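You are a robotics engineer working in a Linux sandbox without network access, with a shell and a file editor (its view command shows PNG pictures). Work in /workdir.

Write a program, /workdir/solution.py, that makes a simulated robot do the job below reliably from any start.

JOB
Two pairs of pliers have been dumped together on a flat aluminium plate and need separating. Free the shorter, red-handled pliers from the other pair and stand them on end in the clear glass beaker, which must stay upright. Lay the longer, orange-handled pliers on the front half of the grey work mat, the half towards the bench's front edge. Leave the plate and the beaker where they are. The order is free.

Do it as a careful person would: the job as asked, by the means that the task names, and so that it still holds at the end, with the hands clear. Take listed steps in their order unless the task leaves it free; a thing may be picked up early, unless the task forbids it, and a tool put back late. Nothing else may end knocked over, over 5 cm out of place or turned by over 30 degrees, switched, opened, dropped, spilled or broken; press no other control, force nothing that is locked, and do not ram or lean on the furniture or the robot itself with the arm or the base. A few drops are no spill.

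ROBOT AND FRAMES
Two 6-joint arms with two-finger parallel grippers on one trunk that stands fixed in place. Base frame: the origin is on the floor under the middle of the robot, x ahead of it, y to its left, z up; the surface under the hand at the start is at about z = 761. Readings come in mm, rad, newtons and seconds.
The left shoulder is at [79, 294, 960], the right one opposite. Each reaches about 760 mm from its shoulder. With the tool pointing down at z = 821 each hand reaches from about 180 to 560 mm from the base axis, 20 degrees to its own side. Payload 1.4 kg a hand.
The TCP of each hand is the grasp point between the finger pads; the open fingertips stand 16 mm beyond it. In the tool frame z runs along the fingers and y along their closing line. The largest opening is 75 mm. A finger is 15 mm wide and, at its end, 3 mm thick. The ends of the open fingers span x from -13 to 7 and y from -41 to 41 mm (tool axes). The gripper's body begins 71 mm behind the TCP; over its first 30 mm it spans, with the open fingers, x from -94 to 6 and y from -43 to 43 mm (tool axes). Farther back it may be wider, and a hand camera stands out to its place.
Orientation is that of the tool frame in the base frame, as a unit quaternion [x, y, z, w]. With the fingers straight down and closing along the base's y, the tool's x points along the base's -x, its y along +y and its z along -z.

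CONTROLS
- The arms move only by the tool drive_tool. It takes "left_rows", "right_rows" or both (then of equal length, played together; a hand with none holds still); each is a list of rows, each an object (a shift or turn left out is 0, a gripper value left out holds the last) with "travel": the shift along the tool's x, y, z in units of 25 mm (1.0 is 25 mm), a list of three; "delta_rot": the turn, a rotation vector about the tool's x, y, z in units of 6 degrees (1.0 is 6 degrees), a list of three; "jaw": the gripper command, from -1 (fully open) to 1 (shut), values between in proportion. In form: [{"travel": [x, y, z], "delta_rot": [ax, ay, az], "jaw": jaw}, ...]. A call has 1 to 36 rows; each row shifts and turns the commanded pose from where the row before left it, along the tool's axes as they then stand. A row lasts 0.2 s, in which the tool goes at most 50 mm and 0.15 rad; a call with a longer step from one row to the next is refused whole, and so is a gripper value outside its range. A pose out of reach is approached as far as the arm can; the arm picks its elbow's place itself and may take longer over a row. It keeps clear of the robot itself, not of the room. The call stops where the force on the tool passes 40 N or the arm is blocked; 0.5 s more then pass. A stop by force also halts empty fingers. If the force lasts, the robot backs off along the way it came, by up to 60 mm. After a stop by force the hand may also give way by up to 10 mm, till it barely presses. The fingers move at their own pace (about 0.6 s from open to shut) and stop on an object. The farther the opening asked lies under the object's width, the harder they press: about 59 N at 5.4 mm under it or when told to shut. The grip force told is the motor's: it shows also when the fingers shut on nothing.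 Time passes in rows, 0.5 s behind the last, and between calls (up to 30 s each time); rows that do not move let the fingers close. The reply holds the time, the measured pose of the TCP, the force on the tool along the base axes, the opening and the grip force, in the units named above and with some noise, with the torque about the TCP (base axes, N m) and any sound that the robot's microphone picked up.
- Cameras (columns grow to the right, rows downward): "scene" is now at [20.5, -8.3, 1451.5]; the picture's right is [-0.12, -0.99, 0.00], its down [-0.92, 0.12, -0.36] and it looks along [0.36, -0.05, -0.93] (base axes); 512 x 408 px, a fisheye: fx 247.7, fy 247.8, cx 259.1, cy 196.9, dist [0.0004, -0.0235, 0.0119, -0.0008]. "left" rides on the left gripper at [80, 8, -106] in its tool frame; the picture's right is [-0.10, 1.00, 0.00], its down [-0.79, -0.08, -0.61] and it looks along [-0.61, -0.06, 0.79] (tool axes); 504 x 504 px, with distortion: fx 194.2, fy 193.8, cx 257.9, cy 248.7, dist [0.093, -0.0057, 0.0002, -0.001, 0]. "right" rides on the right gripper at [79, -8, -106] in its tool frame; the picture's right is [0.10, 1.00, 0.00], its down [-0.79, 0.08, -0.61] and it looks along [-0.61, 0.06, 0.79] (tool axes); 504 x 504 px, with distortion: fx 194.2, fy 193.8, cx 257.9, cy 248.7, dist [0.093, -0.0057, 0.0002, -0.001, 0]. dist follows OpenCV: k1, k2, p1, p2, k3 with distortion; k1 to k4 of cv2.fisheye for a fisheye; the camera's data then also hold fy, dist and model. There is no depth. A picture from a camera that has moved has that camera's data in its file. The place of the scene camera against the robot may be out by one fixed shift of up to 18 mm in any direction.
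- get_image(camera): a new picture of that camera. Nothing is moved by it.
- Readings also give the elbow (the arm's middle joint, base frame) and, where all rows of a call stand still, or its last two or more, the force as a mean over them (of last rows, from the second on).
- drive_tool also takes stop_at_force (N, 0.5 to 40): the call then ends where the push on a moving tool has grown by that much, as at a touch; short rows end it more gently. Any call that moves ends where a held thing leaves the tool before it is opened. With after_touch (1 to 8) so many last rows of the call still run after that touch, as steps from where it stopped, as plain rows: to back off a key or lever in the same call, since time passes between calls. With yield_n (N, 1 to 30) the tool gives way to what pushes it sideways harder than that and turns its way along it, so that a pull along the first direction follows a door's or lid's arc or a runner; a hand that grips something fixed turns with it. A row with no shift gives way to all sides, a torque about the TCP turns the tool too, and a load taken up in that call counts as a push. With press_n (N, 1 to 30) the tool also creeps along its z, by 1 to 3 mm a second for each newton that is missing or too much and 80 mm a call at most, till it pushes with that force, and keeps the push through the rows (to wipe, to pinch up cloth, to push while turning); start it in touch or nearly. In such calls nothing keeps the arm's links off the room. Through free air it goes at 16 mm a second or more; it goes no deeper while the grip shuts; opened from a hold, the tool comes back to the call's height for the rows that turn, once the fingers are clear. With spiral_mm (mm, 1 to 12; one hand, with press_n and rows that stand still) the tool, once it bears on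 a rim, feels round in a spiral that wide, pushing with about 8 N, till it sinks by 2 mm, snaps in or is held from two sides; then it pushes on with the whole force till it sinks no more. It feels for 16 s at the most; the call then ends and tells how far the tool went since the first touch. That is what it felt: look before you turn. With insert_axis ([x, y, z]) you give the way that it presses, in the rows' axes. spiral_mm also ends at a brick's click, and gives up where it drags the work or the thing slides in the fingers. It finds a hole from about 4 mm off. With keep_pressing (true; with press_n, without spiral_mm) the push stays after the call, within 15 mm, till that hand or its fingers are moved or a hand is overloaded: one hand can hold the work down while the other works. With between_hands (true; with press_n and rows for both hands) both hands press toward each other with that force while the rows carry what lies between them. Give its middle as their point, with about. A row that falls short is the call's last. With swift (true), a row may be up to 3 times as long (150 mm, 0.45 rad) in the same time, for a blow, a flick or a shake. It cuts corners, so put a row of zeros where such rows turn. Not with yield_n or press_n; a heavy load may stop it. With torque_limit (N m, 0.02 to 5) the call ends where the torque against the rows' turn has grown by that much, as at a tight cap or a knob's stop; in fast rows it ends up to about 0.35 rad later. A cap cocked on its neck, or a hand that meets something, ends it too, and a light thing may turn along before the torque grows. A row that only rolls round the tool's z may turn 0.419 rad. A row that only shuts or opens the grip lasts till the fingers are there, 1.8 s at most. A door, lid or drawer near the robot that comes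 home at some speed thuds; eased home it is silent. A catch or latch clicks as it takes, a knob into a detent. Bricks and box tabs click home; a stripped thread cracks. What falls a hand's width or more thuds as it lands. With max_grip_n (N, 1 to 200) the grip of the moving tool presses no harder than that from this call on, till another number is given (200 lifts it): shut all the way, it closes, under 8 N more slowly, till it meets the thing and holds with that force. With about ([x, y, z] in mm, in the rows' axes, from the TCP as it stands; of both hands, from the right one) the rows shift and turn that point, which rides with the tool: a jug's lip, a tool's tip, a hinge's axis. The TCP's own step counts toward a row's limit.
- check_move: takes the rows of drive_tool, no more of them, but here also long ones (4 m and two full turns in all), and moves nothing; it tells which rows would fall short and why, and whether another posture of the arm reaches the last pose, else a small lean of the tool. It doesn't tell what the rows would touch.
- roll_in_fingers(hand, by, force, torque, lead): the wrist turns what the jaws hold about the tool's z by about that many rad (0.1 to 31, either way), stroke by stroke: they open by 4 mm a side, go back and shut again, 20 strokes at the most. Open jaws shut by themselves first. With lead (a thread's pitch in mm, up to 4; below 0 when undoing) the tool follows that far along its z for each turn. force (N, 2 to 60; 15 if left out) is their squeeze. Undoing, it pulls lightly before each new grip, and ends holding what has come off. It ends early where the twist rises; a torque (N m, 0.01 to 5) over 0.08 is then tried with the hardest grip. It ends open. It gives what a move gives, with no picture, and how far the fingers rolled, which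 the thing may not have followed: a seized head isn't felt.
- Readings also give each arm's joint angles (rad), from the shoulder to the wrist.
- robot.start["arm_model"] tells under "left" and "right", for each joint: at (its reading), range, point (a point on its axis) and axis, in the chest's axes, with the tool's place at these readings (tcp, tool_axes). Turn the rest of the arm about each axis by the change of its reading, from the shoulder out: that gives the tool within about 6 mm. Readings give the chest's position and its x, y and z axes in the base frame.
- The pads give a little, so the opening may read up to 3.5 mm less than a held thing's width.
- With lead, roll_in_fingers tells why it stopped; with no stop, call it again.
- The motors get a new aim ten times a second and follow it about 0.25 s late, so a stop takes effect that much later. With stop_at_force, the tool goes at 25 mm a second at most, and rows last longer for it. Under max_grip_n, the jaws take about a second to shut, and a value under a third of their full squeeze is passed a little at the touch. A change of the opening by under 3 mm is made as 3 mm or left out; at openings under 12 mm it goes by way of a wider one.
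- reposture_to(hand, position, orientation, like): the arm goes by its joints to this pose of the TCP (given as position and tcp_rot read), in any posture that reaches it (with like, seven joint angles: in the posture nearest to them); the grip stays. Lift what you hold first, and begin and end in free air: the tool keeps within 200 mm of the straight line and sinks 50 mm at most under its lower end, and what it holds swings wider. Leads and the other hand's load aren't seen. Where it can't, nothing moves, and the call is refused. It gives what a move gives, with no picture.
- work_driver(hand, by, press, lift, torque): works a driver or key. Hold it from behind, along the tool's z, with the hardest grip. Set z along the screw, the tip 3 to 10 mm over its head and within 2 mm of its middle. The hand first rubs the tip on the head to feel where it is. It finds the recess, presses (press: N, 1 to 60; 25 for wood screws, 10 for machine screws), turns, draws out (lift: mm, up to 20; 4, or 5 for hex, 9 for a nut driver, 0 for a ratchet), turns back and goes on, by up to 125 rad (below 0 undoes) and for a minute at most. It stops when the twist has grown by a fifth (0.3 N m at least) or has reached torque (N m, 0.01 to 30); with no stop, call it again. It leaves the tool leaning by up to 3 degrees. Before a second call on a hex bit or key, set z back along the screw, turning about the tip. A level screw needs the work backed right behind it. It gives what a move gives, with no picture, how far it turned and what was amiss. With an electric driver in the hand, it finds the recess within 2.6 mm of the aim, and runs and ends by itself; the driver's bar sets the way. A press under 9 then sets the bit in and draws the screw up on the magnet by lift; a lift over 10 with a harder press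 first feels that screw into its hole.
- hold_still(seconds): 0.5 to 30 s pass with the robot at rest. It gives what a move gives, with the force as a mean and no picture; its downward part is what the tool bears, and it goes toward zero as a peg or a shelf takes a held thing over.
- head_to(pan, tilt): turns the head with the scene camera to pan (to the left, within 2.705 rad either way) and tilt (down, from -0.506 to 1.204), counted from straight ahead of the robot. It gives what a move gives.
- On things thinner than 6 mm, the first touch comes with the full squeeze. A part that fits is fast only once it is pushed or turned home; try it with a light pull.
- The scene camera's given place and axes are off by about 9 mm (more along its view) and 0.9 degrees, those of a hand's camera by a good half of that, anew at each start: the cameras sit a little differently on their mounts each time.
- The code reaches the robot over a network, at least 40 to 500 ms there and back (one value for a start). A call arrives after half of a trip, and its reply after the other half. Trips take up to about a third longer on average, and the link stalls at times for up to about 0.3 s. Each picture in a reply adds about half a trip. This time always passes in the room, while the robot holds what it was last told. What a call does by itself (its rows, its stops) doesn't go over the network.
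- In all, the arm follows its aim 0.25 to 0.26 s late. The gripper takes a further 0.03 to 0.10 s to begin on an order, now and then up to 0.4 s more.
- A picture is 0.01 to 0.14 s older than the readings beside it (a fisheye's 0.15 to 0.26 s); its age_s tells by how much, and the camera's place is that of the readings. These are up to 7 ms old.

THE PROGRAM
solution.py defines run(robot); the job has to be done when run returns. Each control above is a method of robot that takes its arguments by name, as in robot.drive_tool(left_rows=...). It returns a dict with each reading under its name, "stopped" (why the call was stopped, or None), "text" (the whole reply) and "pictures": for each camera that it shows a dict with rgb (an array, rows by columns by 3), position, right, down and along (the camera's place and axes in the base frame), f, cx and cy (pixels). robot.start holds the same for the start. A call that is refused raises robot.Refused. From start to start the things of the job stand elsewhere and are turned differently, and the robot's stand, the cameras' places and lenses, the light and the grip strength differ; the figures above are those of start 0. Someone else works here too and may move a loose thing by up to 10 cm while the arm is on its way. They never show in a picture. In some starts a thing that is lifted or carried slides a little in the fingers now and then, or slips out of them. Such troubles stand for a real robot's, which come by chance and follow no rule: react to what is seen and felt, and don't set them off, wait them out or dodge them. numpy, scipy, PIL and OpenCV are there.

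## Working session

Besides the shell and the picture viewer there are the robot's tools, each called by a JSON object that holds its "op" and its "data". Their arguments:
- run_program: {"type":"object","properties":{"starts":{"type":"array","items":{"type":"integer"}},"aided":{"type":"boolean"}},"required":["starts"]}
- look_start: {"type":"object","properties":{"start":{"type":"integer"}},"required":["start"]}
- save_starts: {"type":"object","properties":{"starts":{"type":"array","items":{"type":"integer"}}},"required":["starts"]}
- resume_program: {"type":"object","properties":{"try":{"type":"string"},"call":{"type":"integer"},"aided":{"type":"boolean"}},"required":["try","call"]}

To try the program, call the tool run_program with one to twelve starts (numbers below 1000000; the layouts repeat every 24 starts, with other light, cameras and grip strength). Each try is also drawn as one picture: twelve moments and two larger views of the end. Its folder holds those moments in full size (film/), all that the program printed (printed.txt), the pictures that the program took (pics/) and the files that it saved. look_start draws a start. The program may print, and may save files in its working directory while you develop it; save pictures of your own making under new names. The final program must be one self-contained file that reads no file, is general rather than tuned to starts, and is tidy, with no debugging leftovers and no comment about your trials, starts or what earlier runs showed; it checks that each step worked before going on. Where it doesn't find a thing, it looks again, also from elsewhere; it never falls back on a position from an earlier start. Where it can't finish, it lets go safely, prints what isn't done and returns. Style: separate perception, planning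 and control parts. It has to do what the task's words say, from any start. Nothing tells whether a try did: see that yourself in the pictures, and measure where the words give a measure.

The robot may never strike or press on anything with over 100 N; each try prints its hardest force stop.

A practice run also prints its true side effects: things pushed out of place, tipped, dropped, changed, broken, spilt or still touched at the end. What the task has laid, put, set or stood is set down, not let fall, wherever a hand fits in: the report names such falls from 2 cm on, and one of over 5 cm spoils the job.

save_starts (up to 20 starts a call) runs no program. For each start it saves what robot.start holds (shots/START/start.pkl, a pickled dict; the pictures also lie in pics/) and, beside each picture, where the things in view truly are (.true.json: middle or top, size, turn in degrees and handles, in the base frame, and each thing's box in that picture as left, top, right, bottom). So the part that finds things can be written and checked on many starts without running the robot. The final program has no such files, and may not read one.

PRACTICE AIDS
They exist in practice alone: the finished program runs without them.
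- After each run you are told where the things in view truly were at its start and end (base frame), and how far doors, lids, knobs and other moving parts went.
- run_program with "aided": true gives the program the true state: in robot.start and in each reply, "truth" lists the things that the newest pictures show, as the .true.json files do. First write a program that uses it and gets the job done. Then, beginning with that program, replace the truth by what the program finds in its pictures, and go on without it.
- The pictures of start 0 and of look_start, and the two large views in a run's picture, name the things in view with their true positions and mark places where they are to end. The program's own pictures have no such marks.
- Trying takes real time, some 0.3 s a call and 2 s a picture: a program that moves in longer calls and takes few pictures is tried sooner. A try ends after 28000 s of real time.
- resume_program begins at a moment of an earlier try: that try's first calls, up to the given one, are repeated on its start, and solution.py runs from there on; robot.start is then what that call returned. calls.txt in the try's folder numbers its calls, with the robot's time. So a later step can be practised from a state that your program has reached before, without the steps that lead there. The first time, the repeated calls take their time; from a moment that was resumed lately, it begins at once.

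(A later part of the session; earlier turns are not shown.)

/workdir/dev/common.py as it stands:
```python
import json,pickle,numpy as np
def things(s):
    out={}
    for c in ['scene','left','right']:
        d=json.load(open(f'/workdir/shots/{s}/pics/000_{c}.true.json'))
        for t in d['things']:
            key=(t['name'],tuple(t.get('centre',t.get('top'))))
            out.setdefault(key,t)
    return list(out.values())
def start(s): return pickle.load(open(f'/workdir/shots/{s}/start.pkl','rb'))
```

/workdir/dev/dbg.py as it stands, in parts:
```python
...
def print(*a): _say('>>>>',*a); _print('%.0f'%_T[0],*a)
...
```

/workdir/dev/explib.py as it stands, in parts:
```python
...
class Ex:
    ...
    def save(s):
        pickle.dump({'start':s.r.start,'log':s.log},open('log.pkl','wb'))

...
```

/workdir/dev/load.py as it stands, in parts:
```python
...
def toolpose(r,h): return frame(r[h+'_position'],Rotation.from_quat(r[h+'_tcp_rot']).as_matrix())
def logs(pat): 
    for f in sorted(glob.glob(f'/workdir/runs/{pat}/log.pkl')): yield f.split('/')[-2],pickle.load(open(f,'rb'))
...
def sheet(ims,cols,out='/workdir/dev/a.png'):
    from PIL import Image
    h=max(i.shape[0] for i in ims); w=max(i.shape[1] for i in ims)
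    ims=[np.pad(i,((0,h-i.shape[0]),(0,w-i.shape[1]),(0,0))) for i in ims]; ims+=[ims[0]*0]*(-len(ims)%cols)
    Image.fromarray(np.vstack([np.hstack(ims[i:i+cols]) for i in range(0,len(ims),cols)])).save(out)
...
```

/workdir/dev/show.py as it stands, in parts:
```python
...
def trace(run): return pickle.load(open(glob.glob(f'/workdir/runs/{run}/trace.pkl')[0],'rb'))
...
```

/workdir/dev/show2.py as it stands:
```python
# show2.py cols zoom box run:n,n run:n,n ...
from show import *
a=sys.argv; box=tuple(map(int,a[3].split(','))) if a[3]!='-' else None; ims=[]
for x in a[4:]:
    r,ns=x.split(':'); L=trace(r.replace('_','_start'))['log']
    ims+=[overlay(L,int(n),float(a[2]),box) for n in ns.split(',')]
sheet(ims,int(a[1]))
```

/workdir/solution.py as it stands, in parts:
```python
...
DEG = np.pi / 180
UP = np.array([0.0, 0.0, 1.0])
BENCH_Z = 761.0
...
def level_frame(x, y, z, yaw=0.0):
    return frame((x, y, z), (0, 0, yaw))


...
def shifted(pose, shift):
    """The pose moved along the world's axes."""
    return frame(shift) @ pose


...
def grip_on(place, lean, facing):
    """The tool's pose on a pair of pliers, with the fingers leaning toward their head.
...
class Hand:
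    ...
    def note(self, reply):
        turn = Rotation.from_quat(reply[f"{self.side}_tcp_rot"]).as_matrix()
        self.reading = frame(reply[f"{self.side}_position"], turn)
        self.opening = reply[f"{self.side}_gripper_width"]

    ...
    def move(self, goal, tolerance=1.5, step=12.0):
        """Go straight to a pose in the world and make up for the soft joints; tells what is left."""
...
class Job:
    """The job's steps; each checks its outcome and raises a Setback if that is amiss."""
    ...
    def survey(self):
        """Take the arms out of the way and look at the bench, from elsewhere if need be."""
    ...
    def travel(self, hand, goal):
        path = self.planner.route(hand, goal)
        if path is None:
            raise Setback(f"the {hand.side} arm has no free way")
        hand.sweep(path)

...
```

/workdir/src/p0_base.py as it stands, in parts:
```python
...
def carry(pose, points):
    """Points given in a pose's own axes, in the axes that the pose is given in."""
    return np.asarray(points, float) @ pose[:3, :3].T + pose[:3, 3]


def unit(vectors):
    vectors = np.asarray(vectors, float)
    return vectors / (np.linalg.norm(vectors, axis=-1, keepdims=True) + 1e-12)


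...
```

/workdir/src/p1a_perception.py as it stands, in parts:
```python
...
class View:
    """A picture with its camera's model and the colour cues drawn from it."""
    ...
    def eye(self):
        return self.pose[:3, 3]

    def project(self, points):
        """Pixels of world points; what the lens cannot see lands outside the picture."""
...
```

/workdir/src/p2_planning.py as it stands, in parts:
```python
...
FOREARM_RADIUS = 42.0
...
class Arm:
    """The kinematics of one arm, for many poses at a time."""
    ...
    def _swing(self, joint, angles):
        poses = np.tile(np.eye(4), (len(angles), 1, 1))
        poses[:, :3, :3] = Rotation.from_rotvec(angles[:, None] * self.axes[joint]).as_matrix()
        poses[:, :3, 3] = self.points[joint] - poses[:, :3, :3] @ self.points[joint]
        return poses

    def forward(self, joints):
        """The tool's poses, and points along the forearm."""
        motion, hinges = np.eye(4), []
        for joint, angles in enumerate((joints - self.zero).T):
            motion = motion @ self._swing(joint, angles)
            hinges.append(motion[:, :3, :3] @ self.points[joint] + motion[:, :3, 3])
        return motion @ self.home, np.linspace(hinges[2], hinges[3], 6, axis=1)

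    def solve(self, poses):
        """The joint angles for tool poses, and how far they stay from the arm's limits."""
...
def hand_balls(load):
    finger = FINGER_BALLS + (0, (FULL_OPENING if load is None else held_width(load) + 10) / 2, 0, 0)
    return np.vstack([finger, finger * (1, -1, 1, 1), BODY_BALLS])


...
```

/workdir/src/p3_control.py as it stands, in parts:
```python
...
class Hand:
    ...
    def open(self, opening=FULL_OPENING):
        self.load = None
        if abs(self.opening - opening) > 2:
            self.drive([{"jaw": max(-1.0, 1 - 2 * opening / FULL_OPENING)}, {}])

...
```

```bash
cd /workdir; grep -h "!!" runs/011_start*/trace.txt | grep -v "stopped in row" | cut -c1-260 | head -8; head -c 600 runs/011_start1/calls.txt; echo; python - <<'E'
import pickle,glob
seen=0
for f in sorted(glob.glob('/workdir/runs/00[457]*/log.pkl')):
    lg=pickle.load(open(f,'rb')); 
    for e in (lg['log'] if isinstance(lg,dict) else lg):
        r=e[1] if isinstance(e,tuple) else e
        t=r.get('text','') if isinstance(r,dict) else ''
        for l in t.split('\n'):
            if 'short by' in l and seen<2: print(f,l[:700]); seen+=1
E
```

```text
124.0   !! drive_tool None | ["left hand out of reach, approached as far as the arm can: row 1 (row 1: the arm can't take that pose from this posture; short by 0.0 mm and 0.07 rad)"]
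134.6   !! drive_tool None | ['left hand out of reach, approached as far as the arm can: row 20 (row 20: joint 4 at its end (1 is at the shoulder); short by 14.0 mm and 0.035 rad)']
159.1   !! drive_tool None | ['left hand out of reach, approached as far as the arm can: row 20 (row 20: joint 4 at its end (1 is at the shoulder); short by 18.0 mm and 0.017 rad)']
125.5   !! drive_tool None | ["left hand out of reach, approached as far as the arm can: row 2 (row 2: the arm can't take that pose from this posture; short by 6.0 mm and 0.0 rad)"]
 52.4   !! drive_tool None | ['left hand out of reach, approached as far as the arm can: row 20 (row 20: joint 4 at its end (1 is at the shoulder); short by 6.0 mm and 0.017 rad)']
192.8   !! drive_tool None | ['left hand out of reach, approached as far as the arm can: row 1 (row 1: joint 4 at its end (1 is at the shoulder); short by 4.0 mm and 0.0 rad)']
171.0   !! drive_tool None | ['left hand out of reach, approached as far as the arm can: row 17 (row 17: joint 4 at its end (1 is at the shoulder); short by 10.0 mm and 0.017 rad)']
213.6   !! drive_tool None | ['left hand out of reach, approached as far as the arm can: row 17 (row 17: joint 4 at its end (1 is at the shoulder); short by 8.0 mm and 0.035 rad)']
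1 3.7 s drive_tool
2 7.0 s drive_tool
3 8.3 s head_to
4 8.5 s get_image
5 19.6 s drive_tool
6 19.8 s get_image
7 22.2 s drive_tool
8 23.2 s drive_tool
9 24.1 s drive_tool
10 25.0 s drive_tool
11 25.2 s get_image
12 26.9 s drive_tool
13 27.9 s drive_tool
14 28.1 s get_image
15 29.6 s drive_tool
16 30.5 s drive_tool
17 31.4 s drive_tool
18 32.3 s drive_tool
19 32.6 s get_image
20 33.8 s drive_tool
21 34.7 s drive_tool
22 35.7 s drive_tool
23 36.7 s drive_tool
24 37.6 s drive_tool
25 38.5 s drive_tool
26 39.4 s drive_tool
27 40.4 s drive_tool
28 41.7 s drive_tool
29 44.2 s drive_tool
30 45.5 s dr
```

```bash
cd /workdir; for s in 4; do echo "== $s"; grep -v " tie d" runs/011_start$s/trace.txt | cut -c1-150 | sed 's/; the commanded pose.*//' | sed -n '3,70p'; done
```

```text
== 4
  9.0 #3 SCENE plate [362.6  15.2] rim [ 407.9 -271.5] stands False {'orange': [365, 56, 777, -90, 0, 77], 'red': [373, 56, 789, -91, 0, 94]}
  9.0 PICK red 0.34 ('left', -9, 1, 20)
 17.5   sweep left [374.2  67.5 906.6] lag [1.4 2.2 4.4] 0.6deg
 17.5   #4 near 94/94 [371.4  54.8 788.8] [-91.5  -2.1   4.6] splay 0.1
 20.0   move to [370.5  64.5 842.1] left [-0.9 -1.1 -1.3] 0.2deg lag [ 0.7 -0.7  3.3]
 20.0   #5 near 94/94 [370.9  55.4 789.4] [-91.7  -2.4   8. ] splay 0.1
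 21.8   move to [369.3  65.2 818.5] left [-1.3 -0.1  0.8] 0.6deg lag [-0.3 -2.3  4.5]
 21.8   #6 near 92/94 [369.4  55.4 789.6] [-92.   -3.1  10.7] splay 0.1
 27.3   move to [367.2  65.4 802.5] left [-0.4 -0.3  2.4] 0.9deg lag [-1.4 -3.7 21.6]
 27.3   #7 near 91/94 [370.4  55.4 789.6] [-92.   -3.   10.1] splay 0.1
 32.7   move to [368.4  65.3 802.5] left [ 0.8 -0.9  3.4] 0.5deg lag [ 4.  -6.  41.5]
 34.6   shut 52.6 fingers 4 [ 2.9 -0.7 -7.3]
 38.5   #8 held 66/70 change [-1.1  0.  -7.1] [-1.1 21.9 -0.3] grip at [-15.5  -0.3  19.5] splay 0.1
 38.5   #8 ground 84/112
 38.5 LAY 1.08 (array([289.4, 224.4, 769. ]), np.float64(-105.0))
 42.2   !! drive_tool stopped in row 11 (left hand): the held thing left the tool
 42.2 >>>> Setback: the red pliers have slipped out of the fingers.
 45.3   sweep left [ 256.   408.  1030.2] lag [ 1.  -2.  -4.8] 0.6deg
 46.6 #9 SCENE plate [362.9  14.3] rim [ 408.  -271.6] stands False {'orange': [366, 49, 777, -90, 1, 94], 'red': [398, 205, 788, -138, 0, 90]}
 46.6 PICK red 0.95 ('left', 15, 1, 5)
 55.2   sweep left [396.8 202.1 905.8] lag [-2.6  2.7  1. ] 0.4deg
 55.2   #10 near 82/94 [404.6 207.9 779.7] [-138.2   -9.2    1.6] splay -0.7
 58.9   move to [395.1 199.8 833.3] left [ 1.  -1.4  0.3] 0.4deg lag [ 1.6 -1.9  3.9]
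 58.9   #11 near 94/94 [407.4 210.3 771. ] [-137.7   -5.3    0.5] splay -0.2
 60.8   move to [397.4 201.3 799.8] left [-0.1  1.7  1.2] 0.7deg lag [ 1.4 -0.7  4.9]
 60.8   #12 plate FAILED 26/35
 60.8   #12 ground 58/70
 60.8   #12 near 91/94 [404.9 213.7 776.2] [-138.2   -4.1    0.4] splay 0.3
 66.3   move to [394.6 204.6 788.7] left [1. 1. 1.] 0.6deg lag [11.5  7.1 10. ]
 66.3   #13 plate FAILED 25/30
 66.3   #13 ground 44/58
 66.3   #13 near 88/94 [403.8 212.4 775.2] [-137.4   -3.2    1.1] splay 0.2
 71.6   move to [393.4 203.2 787.4] left [1.4 1.7 0.1] 0.2deg lag [16.7 15.9 10.2]
 73.2   shut 53.0 fingers 5 [ 3.1 -0.8 -7.7]
 77.1   #14 held 62/65 change [-2.1  0.4  0.7] [ 0.4  1.1 -0.4] grip at [14.3 -0.5 11.3] splay 0.3
 77.1   #14 ground 70/77
 77.1 STAND [0.95, [-1.57, -1.0]]
 85.9   sweep left [ 344.2 -178.8  958.2] lag [ -3.5   6.4 -25.7] 4.2deg
 85.9   #15 held 62/65 change [-0.1 -0.5  1.7] [0.3 0.5 0.7] grip at [14.2 -0.   9.7] splay 0.2
 85.9   #15 rim 47/65 [-7.3  0.7 32.4] [-0.   1.4 -3.4]
 89.6   move to [ 408.  -261.9 1007.3] left [ 0.7 -4.4  5.8] 1.3deg lag [ -1.6   1.7 -21.1]
 92.0   move to [ 408.  -261.9  980.3] left [-1.3  0.  -0.2] 0.5deg lag [ -4.1   1.2 -17.2]
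 92.0   #16 held 57/66 change [-0.3  0.1 -0.9] [-0.5  0.2 -1.2] grip at [14.5 -0.2 10.7] splay 0.0
 92.0   #16 rim FAILED 0/0 [0. 0. 0.] [-0.  0.  0.]
 92.0 >>>> Setback: the beaker's rim is not under the pliers.
 95.0   move to [ 408.8 -266.3 1013.1] left [2.7 0.  0.5] 0.8deg lag [  2.    1.6 -39.5]
 99.1   move to [ 341.4 -191.8  945.9] left [-1.4  1.4 13.8] 1.5deg lag [-0.9  5.1 -8.8]
107.1   sweep left [ 258.3  409.4 1027.7] lag [ 3.3 -0.6 -7.3] 0.9deg
108.3 #17 SCENE plate [362.7  14.3] rim [ 407.8 -271.7] stands False {'orange': [364, 48, 777, -89, 1, 94]}
108.3 STAND [0.9, [-1.57, -1.0]]
119.9   sweep left [ 340.3 -170.3  998. ] lag [ -1.8   9.5 -14.6] 3.8deg
119.9   #18 held 54/66 change [ 0.7 -0.6 -2.2] [1.1 0.1 9.4] grip at [13.8  2.1 12.7] splay -0.2
119.9   #18 rim 55/72 [-5.1 -9.3  2.5] [-0.   1.3 -4.1]
124.5   move to [ 405.7 -259.  1007.7] left [ 3.6 -2.  -4.6] 0.4deg lag [ -2.    0.6 -30.2]
126.8   move to [ 405.7 -259.   980.7] left [-0.3  0.5  1.3] 0.2deg lag [ -2.6   1.4 -15.4]
126.8   #19 held 55/66 change [-1.1 -0.2 -3.3] [-0.9  1.   0.9] grip at [14.5  2.8 16.3] splay -0.1
126.8   #19 rim FAILED 0/0 [0. 0. 0.] [-0.  0.  0.]
126.8 >>>> Setback: the beaker's rim is not under the pliers.
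129.5   move to [ 409.3 -261.1 1003.2] left [ 1.4 -0.7 -5.3] 0.7deg lag [ -2.5   1.4 -40.9]
134.5   move to [ 339.5 -183.5  988.9] left [-0. -0.  7.] 0.8deg lag [-2.7  6.  -9.7]
142.3   !! drive_tool stopped in row 31 (left hand): the held thing left the tool
142.3 >>>> Setback: the red pliers have slipped out of the fingers.
143.6 #20 SCENE plate [362.9  14. ] rim [ 407.9 -271.7] stands False {'orange': [365, 48, 777, -89, 1, 94], 'red': [271, 353, 769, -164, 0, 92]}
143.6 PICK red 0.91 ('left', 10, 1, 20)
150.9   sweep left [264.3 364.3 895.2] lag [0.2 0.7 4.1] 0.8deg
150.9   #21 near 94/94 [271.2 349.6 766.3] [-164.1   -2.1   -0.3] splay 0.2
153.5   move to [262.3 347.  820.3] left [ 1.4 -0.1 -0.3] 0.5deg lag [1.4 0.4 4. ]
153.5   #22 plate FAILED 21/20
```

```bash
cd /workdir; cat > dev/grips.py <<'E'
import sys,glob,re
for f in sorted(sum([glob.glob(f'/workdir/runs/{p}/trace.txt') for p in sys.argv[1:]],[])):
    cur=None; name=f.split('/')[-2].replace('start','')
    for l in open(f):
        t=l.split()[0]
        if 'PICK' in l: pick=re.sub(r"[(),']",'',' '.join(l.split()[2:])).replace('left','L').replace('right','R')
        elif ' shut ' in l and '>>>>' not in l:
            if cur: print(cur)
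            t0=float(t); cur=f'{name} {pick} w{l.split()[2]}:'
        elif cur and ' held ' in l and '!!' not in l and '>>>>' not in l:
            v=[list(map(float,x.split())) for x in re.findall(r'\[([^\]]*)\]',l)]
            cur+=' %.0fs(%.0f,%.0f p%+.0f r%+.0f%s)'%(float(t)-t0,v[2][0],v[2][2],v[1][1],v[1][2],' F' if 'FAILED' in l else '')
        elif cur and 'slipped' in l: cur+=' SLIP@%.0f'%(float(t)-t0)
        elif cur and 'did not shut' in l: cur=None
    if cur: print(cur)
E
python dev/grips.py '01[01]_*'
```

```text
010_0 red 1.07 L 6 1 30 w52.3: 4s(9,18 p-2 r+0) 14s(8,19 p+3 r+2) 18s(9,17 p+0 r+0) 24s(9,17 p+0 r+0) 27s(9,17 p-0 r+1) 36s(9,18 p-2 r+0)
010_0 orange 0.74 L 66 -1 12 w49.4: 4s(64,14 p+0 r+0) 7s(62,15 p+1 r-0) 10s(63,14 p-0 r-0) 13s(63,14 p+1 r-0) 26s(63,14 p+0 r-1)
011_11 red 1.03 L 6 1 30 w52.1: 4s(12,18 p-8 r+1) 13s(12,18 p+3 r-0) 17s(12,21 p-4 r+0) 22s(12,21 p-0 r-2) 23s(12,22 p+1 r+0) 31s(13,22 p-1 r+0)
011_11 orange 0.44 L 12 -1 0 w56.8: 4s(10,12 p-1 r+0) 14s(10,11 p+1 r-1) 15s(10,10 p+0 r-1) 18s(10,10 p-0 r-1) 23s(10,10 p+0 r+1)
011_15 red 0.57 L -9 1 20 w54.2: 4s(-8,16 p+1 r-2) 13s(-9,17 p+2 r+1) 18s(-8,16 p-1 r-1) 23s(-8,17 p-1 r-0) 28s(-9,17 p+0 r-0) 39s(-8,18 p-0 r+1)
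011_15 orange 0.47 L 75 -1 33 w49.3: 4s(77,12 p-27 r-0) 15s(83,5 p-7 r-5) 17s(82,6 p+1 r-0) 24s(82,7 p+1 r+3) 37s(82,6 p+2 r-1)
011_4 red 0.34 L -9 1 20 w52.6: 4s(-16,20 p+22 r-0) SLIP@8
011_4 red 0.95 L 15 1 5 w53.0: 4s(14,11 p+1 r-0) 13s(14,10 p+0 r+1) 19s(14,11 p+0 r-1) 47s(14,13 p+0 r+9) 54s(14,16 p+1 r+1) SLIP@69
011_4 red 0.91 L 10 1 20 w53.8: 4s(5,16 p+12 r-0) 8s(6,16 p-0 r-2) 9s(6,16 p-0 r-0) 14s(7,19 p-1 r-5) 25s(7,19 p-1 r-2)
011_4 red 1.01 L 10 1 20 w53.5: SLIP@4
011_4 red 1.01 L 10 1 20 w53.5: SLIP@4
011_4 orange 0.46 L 78 -1 24 w47.5: 4s(80,12 p-0 r-0) 7s(68,17 p-4 r+0) 9s(79,15 p-2 r-0) 11s(80,14 p-1 r+0) 21s(79,14 p+2 r-1)
011_7 red 0.60 L 23 -1 30 w49.6: 4s(18,16 p-2 r+4) 8s(17,17 p-1 r+1) 9s(17,18 p-0 r+1) 12s(17,18 p+0 r+1) 20s(2,20 p+3 r+0)
011_7 red 0.55 L 44 1 30 w49.6: SLIP@3
011_7 red 1.01 L 10 1 20 w53.1: 4s(11,13 p-0 r-1) 16s(12,15 p+0 r+4) 20s(11,16 p+0 r+0) 50s(11,16 p-0 r+0) 54s(12,17 p-1 r-0) SLIP@84
011_7 orange 0.47 R 81 1 -33 w49.6: SLIP@4
011_7 orange 0.51 L 69 -1 0 w49.6: SLIP@3
011_7 orange 0.50 R 8 1 -33 w57.1: 4s(6,11 p+0 r-2) 7s(5,11 p-1 r+2) 9s(5,11 p+0 r-0) 12s(8,12 p+1 r+0) 20s(6,12 p-1 r-1)
011_9 red 1.03 L 6 1 30 w53.0: 4s(6,10 p+0 r-6) 15s(5,12 p-0 r+1) 19s(6,11 p+0 r-1) 24s(5,11 p+1 r-2) 27s(6,11 p-1 r-0) 35s(2,14 p+5 r+2)
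011_9 orange 0.52 L 82 -1 12 w49.5: 4s(69,17 p+1 r+1) 7s(66,19 p+1 r+1) 9s(70,17 p-1 r-1) 12s(73,14 p-2 r-1) 19s(78,10 p+3 r+1)
```

```bash
cd /workdir
cat > dev/exp_touch.py <<'E'

def run(robot):
    np.set_printoptions(precision=1,suppress=True)
    job=Job(robot); job.survey(); h=job.hands[0]; out=open('exp.txt','w')
    def say(tag,r):
        h.note(r); extra=[l for l in r['text'].split('\n') if not l.startswith(('left_','right_','time','chest','head','left j','right j'))]
        print('%.1f'%r['time'],tag,h.reading[:3,3],'F',np.array(r['left_wrist_force']),'w',r['left_gripper_width'],r['stopped'],extra,file=out,flush=True)
    def down(): return (h.reading[:3,:3].T@-UP).tolist()
    def rows(d,n): return [{'travel':(h.reading[:3,:3].T@np.array(d,float)/25/n).tolist()}]*n
    def rep(T): return robot.reposture_to(hand='left',position=T[:3,3].tolist(),orientation=Rotation.from_matrix(T[:3,:3]).as_quat().tolist())
    for xy,lean in(((330,260),25),((480,90),0)):
        goal=level_frame(*xy,BENCH_Z+7,-np.pi/2)@grip_on(0,lean*DEG,1); top=shifted(goal,35*UP)
        job.travel(h,shifted(goal,100*UP)); h.move(top,3); print('target',top[:3,3],'aim',h.aim[:3,3],'read',h.reading[:3,3],file=out)
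        say('repost',rep(top))
        for n in (2,5):
            say('press%d'%n,robot.drive_tool(left_rows=[{}]*2,press_n=n,insert_axis=down()))
            say(' still',robot.drive_tool(left_rows=[{}]))
            say(' up30',robot.drive_tool(left_rows=rows((0,0,30),3)))
            say(' repost',rep(top))
        for n in (3,6):
            say('down10',robot.drive_tool(left_rows=rows((0,0,-10),1)))
            say('stopat%d'%n,robot.drive_tool(left_rows=rows((0,0,-45),9),stop_at_force=n))
            say(' up30',robot.drive_tool(left_rows=rows((0,0,30),3)))
            say(' repost',rep(top))
        h.aim=top; h.move(shifted(goal,100*UP),8)
E
cat src/p*.py dev/exp_touch.py > solution.py
```

```text
(no output)
```

{"op": "run_program", "data": {"starts": [0], "aided": true}}

```text
start 0: the program ran to its end; ended at 70 s after 45 calls; force stops 0; side effects: hero light battery tipped; pack spare tipped; pack spare was pushed out of place; hero light was pushed out of place; picture: runs/012_start0/film.png
truly, at the start (base frame, mm): pliers middle [320.0, 85.0, 789.0], turned -91.0 degrees; water pump pliers middle [320.0, 79.0, 777.0], turned -90.0 degrees; grey work mat top [530.0, 215.0, 762.0], turned -90.0 degrees; big fan flashlight button middle [490.0, 238.0, 910.0], slid to -0.0 (shut 0.0, open 1.0); big fan flashlight middle [523.0, 228.0, 882.0], turned 73.0 degrees; aluminium cooling plate middle [320.0, 80.0, 765.0], turned -90.0 degrees; lab beaker middle [350.0, -191.0, 808.0], turned -6.0 degrees; big fan flashlight tail cap middle [524.0, 228.0, 772.0], turned 73.0 degrees; nail brush middle [460.0, -135.0, 778.0], turned -85.0 degrees; cotton swab middle [495.0, -45.0, 764.0], turned -10.0 degrees; battery pack middle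 [520.0, 475.0, 816.0], turned 60.0 degrees; led board middle [550.0, -35.0, 764.0], turned -90.0 degrees; solder spool middle [491.0, -246.0, 782.0], turned -60.0 degrees; solder spool middle [673.0, 109.0, 783.0], turned -113.0 degrees; cotton swab middle [546.0, -122.0, 763.0], turned -3.0 degrees; cotton swab middle [542.0, -144.0, 763.0], turned 4.0 degrees
truly, at the end (base frame, mm): pliers middle [320.0, 85.0, 789.0], turned -91.0 degrees; beaker top [352.0, -191.0, 765.0], turned -6.0 degrees; water pump pliers middle [320.0, 79.0, 777.0], turned -90.0 degrees; grey work mat top [530.0, 215.0, 762.0], turned -90.0 degrees; big fan flashlight tail cap middle [495.0, 235.0, 791.0], turned 8.0 degrees; cotton swab middle [495.0, -45.0, 764.0], turned -10.0 degrees; led board middle [550.0, -35.0, 764.0], turned -90.0 degrees; aluminium cooling plate middle [320.0, 80.0, 765.0], turned -90.0 degrees; solder spool middle [673.0, 109.0, 783.0], turned -113.0 degrees; flux pot middle [663.0, 44.0, 771.0], turned -90.0 degrees; fine tweezers arm middle [584.0, -54.0, 765.0], turned to -0.0 degrees (shut 0.0, open 2.0); nail brush middle [460.0, -135.0, 778.0], turned -85.0 degrees; cotton swab middle [546.0, -122.0, 763.0], turned -3.0 degrees; cotton swab middle [542.0, -144.0, 763.0], turned 4.0 degrees; big fan flashlight button middle [467.0, 374.0, 786.0], slid to -0.0 (shut 0.0, open 1.0); big fan flashlight middle [496.0, 344.0, 801.0], turned 8.0 degrees
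truly, parts that move: big fan flashlight button slides from 0 (shut) to 1 (open) mm: -0 at the start, -0 to -0 on the way, -0 at the end; solder station heat dial turns from -120 (shut) to 120 (open) degrees: -120 at the start, -120 to -120 on the way, -120 at the end; charger go key slides from 0 (shut) to 2 (open) mm: -0 at the start, -0 to -0 on the way, -0 at the end; fine tweezers arm turns from 0 (shut) to 2 (open) degrees: -0 at the start, -0 to -0 on the way, -0 at the end
```

```bash
cd /workdir; cut -c1-330 $(ls -d runs/*/ | tail -1)exp.txt
```

```text
target [330.  255.9 817.1] aim [327.8 253.  814.2] read [330.5 255.8 816.1]
18.0 repost [329.1 255.9 816. ] F [-0.3  0.  -0.1] w 74.9 None []
19.1 press2 [330.5 255.9 815.2] F [-1.3  0.5  1.8] w 74.9 None []
20.1  still [330.5 256.  815.3] F [-2.   0.5  2. ] w 74.9 None []
21.4  up30 [327.2 256.1 839.8] F [ 2.  -0.2 -2.8] w 74.9 None []
22.4  repost [333.5 257.7 820.3] F [ 1.3 -0.2  2.5] w 74.9 None []
23.6 press5 [331.9 257.  814.8] F [0.3 0.1 1.7] w 74.9 None []
24.5  still [331.9 256.8 814.5] F [-0.9 -0.8  1.8] w 74.9 None []
25.9  up30 [327.  255.6 837.3] F [-0.5 -0.6 -3. ] w 74.9 None []
26.9  repost [332.7 257.  819.9] F [-0.3  0.5  2.4] w 74.9 None []
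27.8 down10 [331.1 256.7 809.5] F [-1.2 -0.3  1.1] w 74.9 None []
29.9 stopat3 [330.9 256.8 783.2] F [ 1.2  0.7 -0.8] w 74.9 stopped in row 7 (left hand): the force on the tool changed by as much as was asked; the commanded pose now lies on the row's line, as far along as the tool got ["stopped in row 7 (left hand): the force on the tool changed by as much as was asked; the commanded pose now 
31.3  up30 [326.5 255.  811.7] F [ 2.5  1.5 -2.9] w 74.9 None []
32.2  repost [326.9 255.7 813.6] F [ 2.1  1.4 -2.6] w 74.9 None []
33.2 down10 [331.6 256.5 809.8] F [-1.6 -0.3  2.1] w 74.9 None []
35.7 stopat6 [331.6 256.6 780.2] F [0.  0.  0.4] w 74.9 stopped in row 9 (left hand): the force on the tool changed by as much as was asked; the commanded pose now lies on the row's line, as far along as the tool got ["stopped in row 9 (left hand): the force on the tool changed by as much as was asked; the commanded pose now lie
37.0  up30 [328.8 254.6 806.3] F [ 0.2  0.3 -3.1] w 74.9 None []
38.0  repost [326.6 254.7 814.1] F [-2.9 -1.4 -2. ] w 74.9 None []
target [480.   97.  813.5] aim [480.4 103.2 803.7] read [483.   99.4 811.9]
48.4 repost [480.2  96.2 812.3] F [ 6.2 -2.4 -0.7] w 74.9 None []
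49.5 press2 [481.3  96.7 810.6] F [ 2.4 -1.2  0.6] w 74.9 None []
50.5  still [481.2  96.8 810.5] F [ 2.5 -0.6  0.4] w 74.9 None []
51.8  up30 [474.1  97.5 819.2] F [-0.5  0.5 -6.8] w 74.9 None []
52.8  repost [481.2  95.1 815. ] F [ 5.5 -1.6  1.9] w 74.9 None []
54.0 press5 [481.3  95.3 812.6] F [1.4 0.  1.3] w 74.9 None []
54.9  still [481.3  95.4 812.5] F [ 2.  -0.6  1.9] w 74.9 None []
56.2  up30 [475.1  97.1 820.1] F [ 1.1 -0.4 -8. ] w 74.9 None []
57.2  repost [482.3  95.  815.8] F [1.2 0.6 0.9] w 74.9 None []
58.1 down10 [482.8  94.9 811. ] F [ 3.5 -1.8  2.3] w 74.9 None []
60.0 stopat3 [479.4  97.3 791. ] F [ 0.  -0.6 -1.2] w 74.9 stopped in row 6 (left hand): the force on the tool changed by as much as was asked; the commanded pose now lies on the row's line, as far along as the tool got ["stopped in row 6 (left hand): the force on the tool changed by as much as was asked; the commanded pose now 
61.3  up30 [475.4  97.3 813.2] F [-0.4  0.6 -2. ] w 74.9 None []
62.3  repost [478.2  96.1 812.6] F [ 1.2 -0.2  0.3] w 74.9 None []
63.2 down10 [482.3  94.2 810.7] F [ 3.5 -0.8  1.6] w 74.9 None []
65.5 stopat6 [481.6  95.3 786.3] F [ 0.9 -0.5  0.1] w 74.9 stopped in row 7 (left hand): the force on the tool changed by as much as was asked; the commanded pose now lies on the row's line, as far along as the tool got ["stopped in row 7 (left hand): the force on the tool changed by as much as was asked; the commanded pose now 
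66.8  up30 [477.4  96.5 807.1] F [ 1.9  0.1 -2. ] w 74.9 None []
67.8  repost [477.3  97.1 809. ] F [-2.9  1.2 -1.8] w 74.9 None []
```

```bash
cd /workdir; ls runs/012_start0/film; python - <<'E'
from PIL import Image; import glob,numpy as np
fs=sorted(glob.glob('/workdir/runs/012_start0/film/*.png'))[5:11]
ims=[np.array(Image.open(f).convert('RGB')) for f in fs]; print(ims[0].shape)
import cv2
ims=[cv2.resize(i[20:260,90:350],None,fx=2,fy=2,interpolation=cv2.INTER_CUBIC) for i in ims]
Image.fromarray(np.vstack([np.hstack(ims[:3]),np.hstack(ims[3:])])).save('/workdir/dev/a.png')
E
```

```text
00_0s.png
01_7s.png
02_9s.png
03_20s.png
04_26s.png
05_31s.png
06_37s.png
07_45s.png
08_50s.png
09_61s.png
10_67s.png
11_70s.png
(400, 640, 3)
```

View /workdir/dev/a.png

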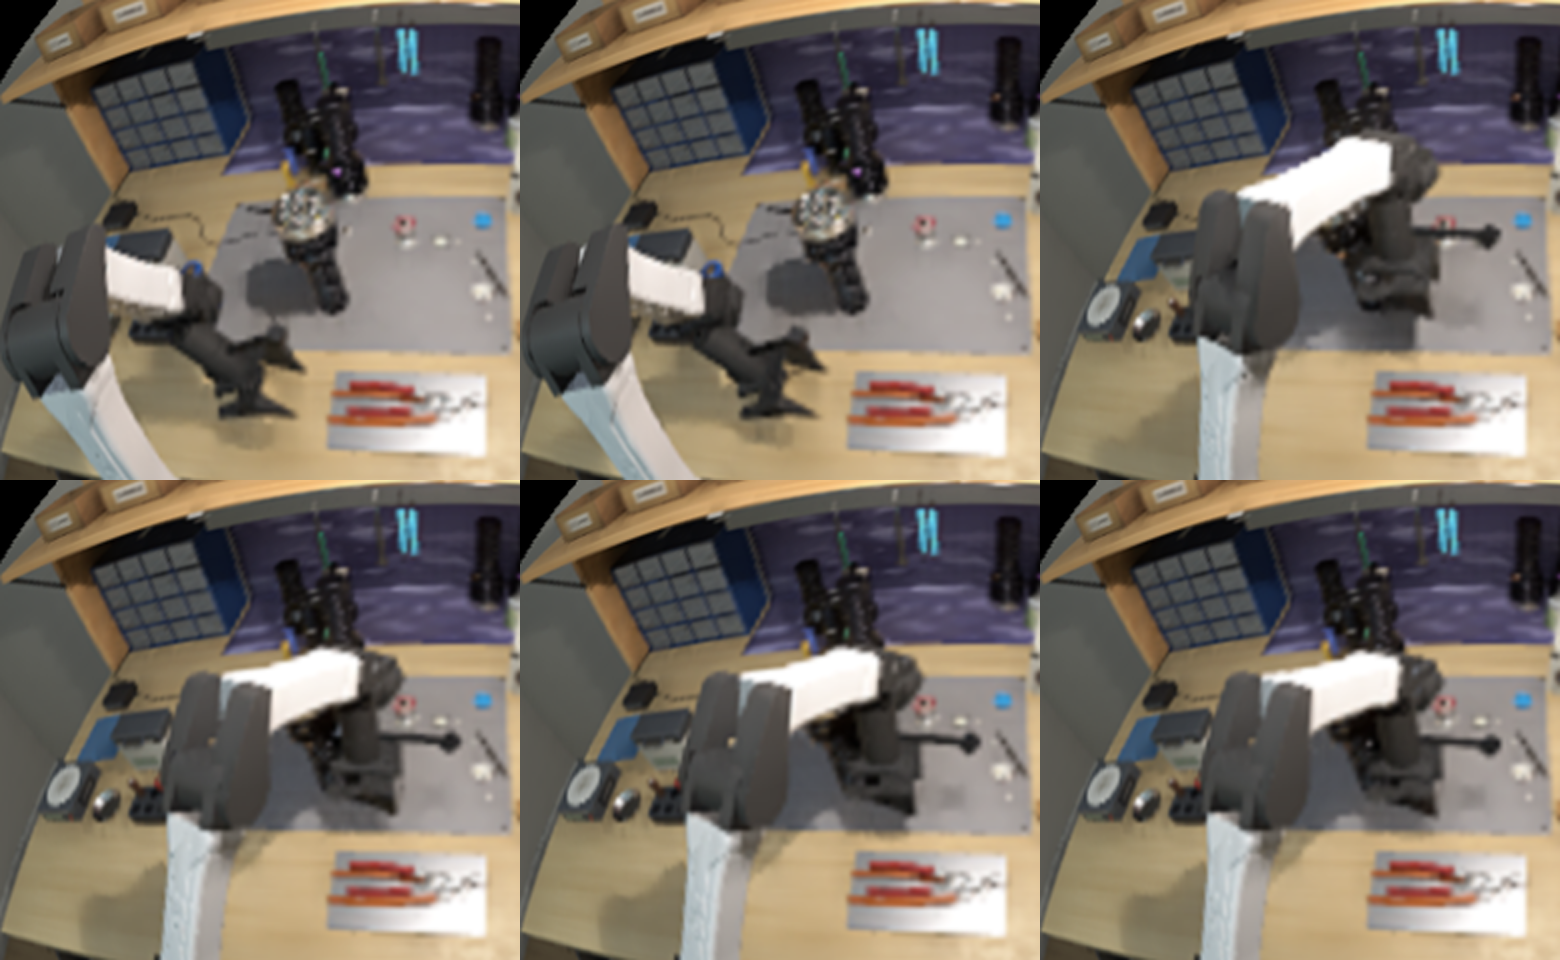

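```bash
cd /workdir/dev; cat > t28.py <<'E'
from show import *
import common
def balls_on(r,cam,side,start,box=None,zoom=1.5):
    v=View(r['pictures'][cam]); arm=Arm(start,side); T=toolpose(r,side); q=arm.solve(T[None])[0]; P,fa=arm.forward(q)
    B=hand_balls(None); C=np.vstack([carry(T,B[:,:3]),fa[0]]); R=np.r_[B[:,3],[FOREARM_RADIUS]*len(fa[0])]
    im=cv2.resize((255*(v.rgb/255.)**.55).astype(np.uint8),None,fx=zoom,fy=zoom,interpolation=cv2.INTER_CUBIC)
    for c,rad in zip(C,R):
        d=unit(c-v.eye); a=unit(np.cross(d,UP+.01)); b=np.cross(d,a); t=np.linspace(0,2*np.pi,40)[:,None]
        cv2.polylines(im,[(v.project(c+rad*(a*np.cos(t)+b*np.sin(t)))*zoom).astype(np.int32)],True,(0,255,0),1)
    return im
n,lg=next(logs('006_start0')); ims=[balls_on(r,'right','left',lg['start'],zoom=1.05) for k,r in lg['log'] if 'right' in r['pictures']][:3]
n,lg=next(logs('007_*')); ims+=[balls_on(r,'right','left',lg['start'],zoom=1.05) for k,r in lg['log'] if 'right' in r['pictures']][:2]
st=common.start(1); ims.append(balls_on(st,'scene','left',st,zoom=2)[:529,100:629])
sheet(ims,3)
E
python t28.py
```

```text
(no output)
```

View /workdir/dev/a.png

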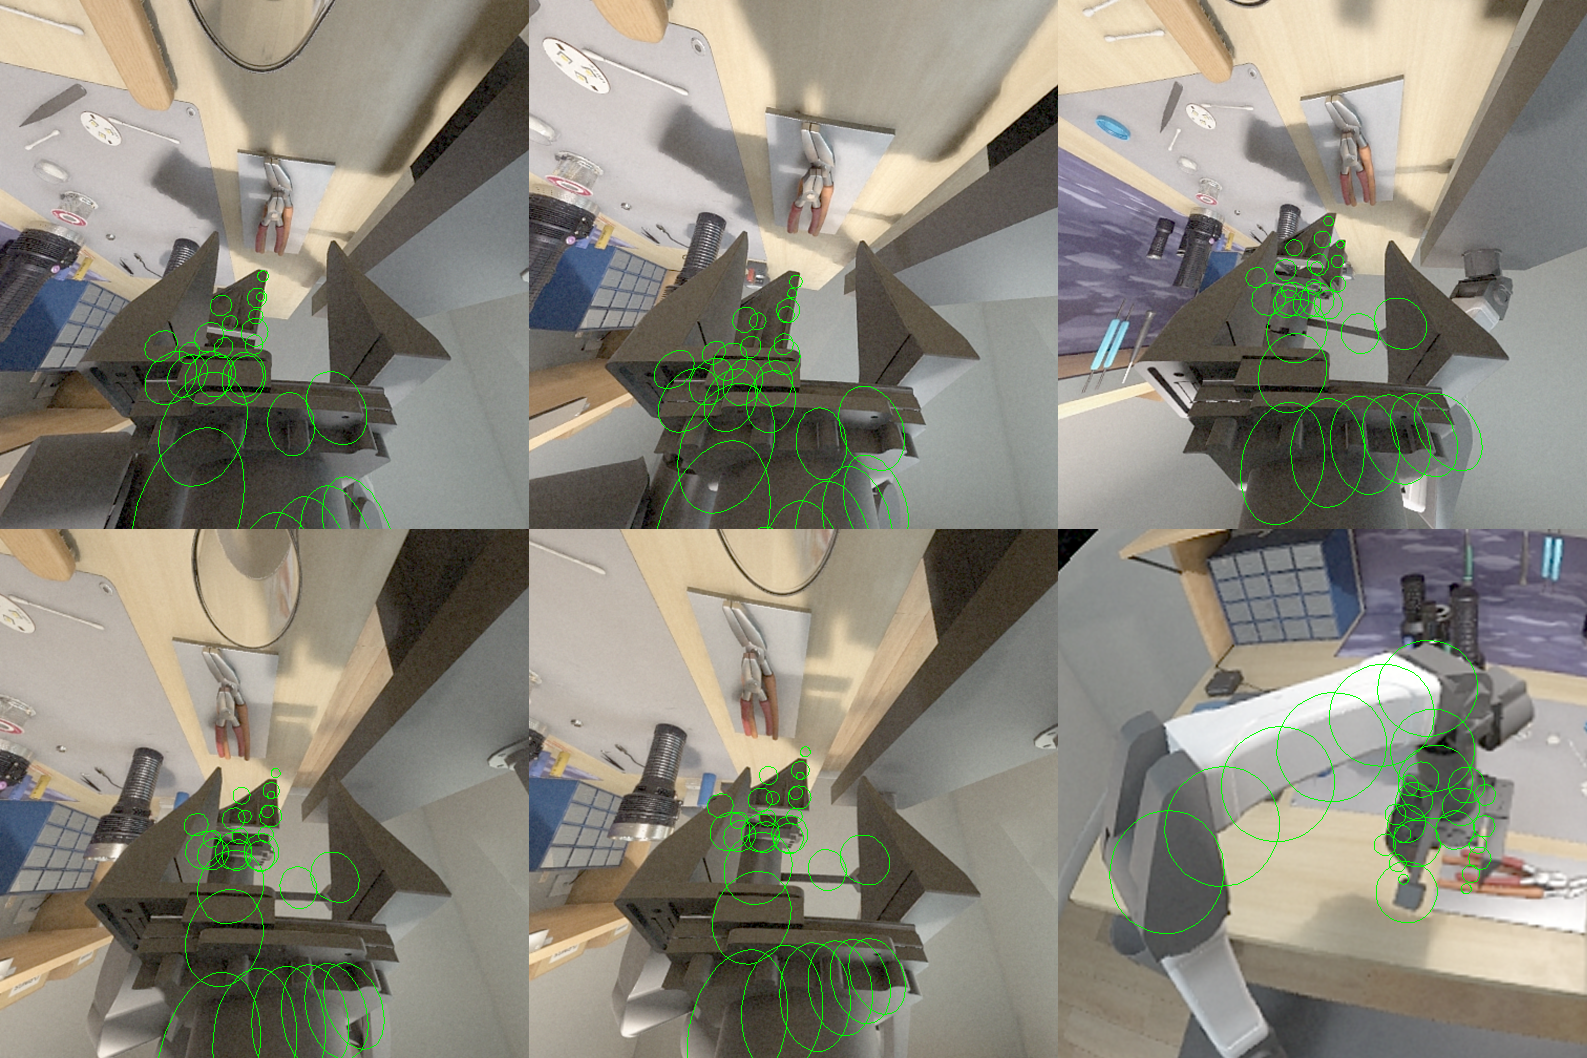

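```bash
cd /workdir/dev; cat > t29.py <<'E'
from show import *
import common
st=common.start(1); arm=Arm(st,'left'); print(arm.zero,'\n',arm.points,'\n',arm.axes.round(2),'\nwrist',arm.wrist,'tcp',arm.home[:3,3],'\n',arm.low,arm.high)
def links(arm,q):
    m=np.eye(4); out=[]
    for j,a in enumerate(q-arm.zero): m=m@arm._swing(j,np.array([a]))[0]; out.append(m)
    return out
def pic(r,cam,side,start,zoom=3.2,half=60):
    v=View(r['pictures'][cam]); arm=Arm(start,side); T=toolpose(r,side); q=arm.solve(T[None])[0]; M=links(arm,q[0])
    w=carry(M[4],arm.wrist); c=v.project(w).astype(int); o=c-half
    im=cv2.getRectSubPix((255*(v.rgb/255.)**.55).astype(np.uint8),(2*half+1,2*half+1),tuple(map(float,c))); im=cv2.resize(im,None,fx=zoom,fy=zoom,interpolation=cv2.INTER_CUBIC)
    px=lambda p:((v.project(p)-o+.5)*zoom).astype(np.int32)
    if hasattr(arm,'balls'):
        P,C=arm.forward(q); B=hand_balls(None); C=np.vstack([carry(T,B[:,:3]),C[0]]); R=np.r_[B[:,3],arm.radii]
        for c,rad in zip(C,R):
            d=unit(c-v.eye); a=unit(np.cross(d,UP+.01)); b=np.cross(d,a); t=np.linspace(0,2*np.pi,40)[:,None]
            cv2.polylines(im,[px(c+rad*(a*np.cos(t)+b*np.sin(t)))],True,(0,255,0),1)
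        return im
    hinge=carry(M[3],arm.points[3]); ya=M[3][:3,:3]@arm.axes[4]; pa=M[3][:3,:3]@arm.axes[3]
    for p,d,col in((w,ya,(255,0,0)),(hinge,pa,(0,255,255))):
        for k in range(-80,81,20): cv2.circle(im,tuple(px(p+k*d)),4 if k==0 else 2,col if k>=0 else (255,255,0),-1)
    cv2.polylines(im,[px(np.array([carry(M[2],arm.points[2]),hinge,w,T[:3,3]]))],False,(0,255,0),1)
    return im
ims=[]
for s in (1,2,5):
    st=common.start(s); ims+=[pic(st,'scene',side,st) for side in('left','right')]
for n in ('0','1','9'):
    n,lg=next(logs('006_start'+n)); ims.append(pic(lg['log'][-1][1],'scene','left',lg['start']))
ims.append(pic(lg['log'][0][1],'scene','right',lg['start'],4.8,40))
sheet(ims,4)
E
python t29.py
```

```text
[0.6 0.3 1.6 1.3 1.6 0.6] 
 [[  60.   300.   919.1]
 [  76.9  289.3  960. ]
 [ 145.2  246.2 1211.3]
 [ 358.1  111.6 1197.4]
 [ 390.8   91.  1122.9]
 [ 357.   112.2 1088.1]] 
 [[ 0.   0.  -1. ]
 [ 0.5  0.8  0. ]
 [ 0.5  0.8  0. ]
 [ 0.5  0.8  0. ]
 [ 0.8 -0.5 -0. ]
 [ 0.  -0.   1. ]] 
wrist [ 357.5  112.2 1123.4] tcp [311.4 112.6 957.6] 
 [-2.6 -1.5  0.  -1.5  0.  -2.1] [3.  2.1 3.1 1.5 3.1 2.1]Traceback (most recent call last):
  File "/workdir/dev/t29.py", line 28, in <module>
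    n,lg=next(logs('006_start'+n)); ims.append(pic(lg['log'][-1][1],'scene','left',lg['start']))
                                               ~~~^^^^^^^^^^^^^^^^^^^^^^^^^^^^^^^^^^^^^^^^^^^^^
  File "/workdir/dev/t29.py", line 9, in pic
    v=View(r['pictures'][cam]); arm=Arm(start,side); T=toolpose(r,side); q=arm.solve(T[None])[0]; M=links(arm,q[0])
           ~~~~~~~~~~~~~^^^^^
KeyError: 'scene'
```

```bash
cd /workdir/dev; sed -i "s/pic(lg\['log'\]\[-1\]\[1\],'scene'/pic([r for k,r in lg['log'] if k=='scene'][-1],'scene'/" t29.py; python t29.py >/dev/null && echo ok
```

```text
ok
```

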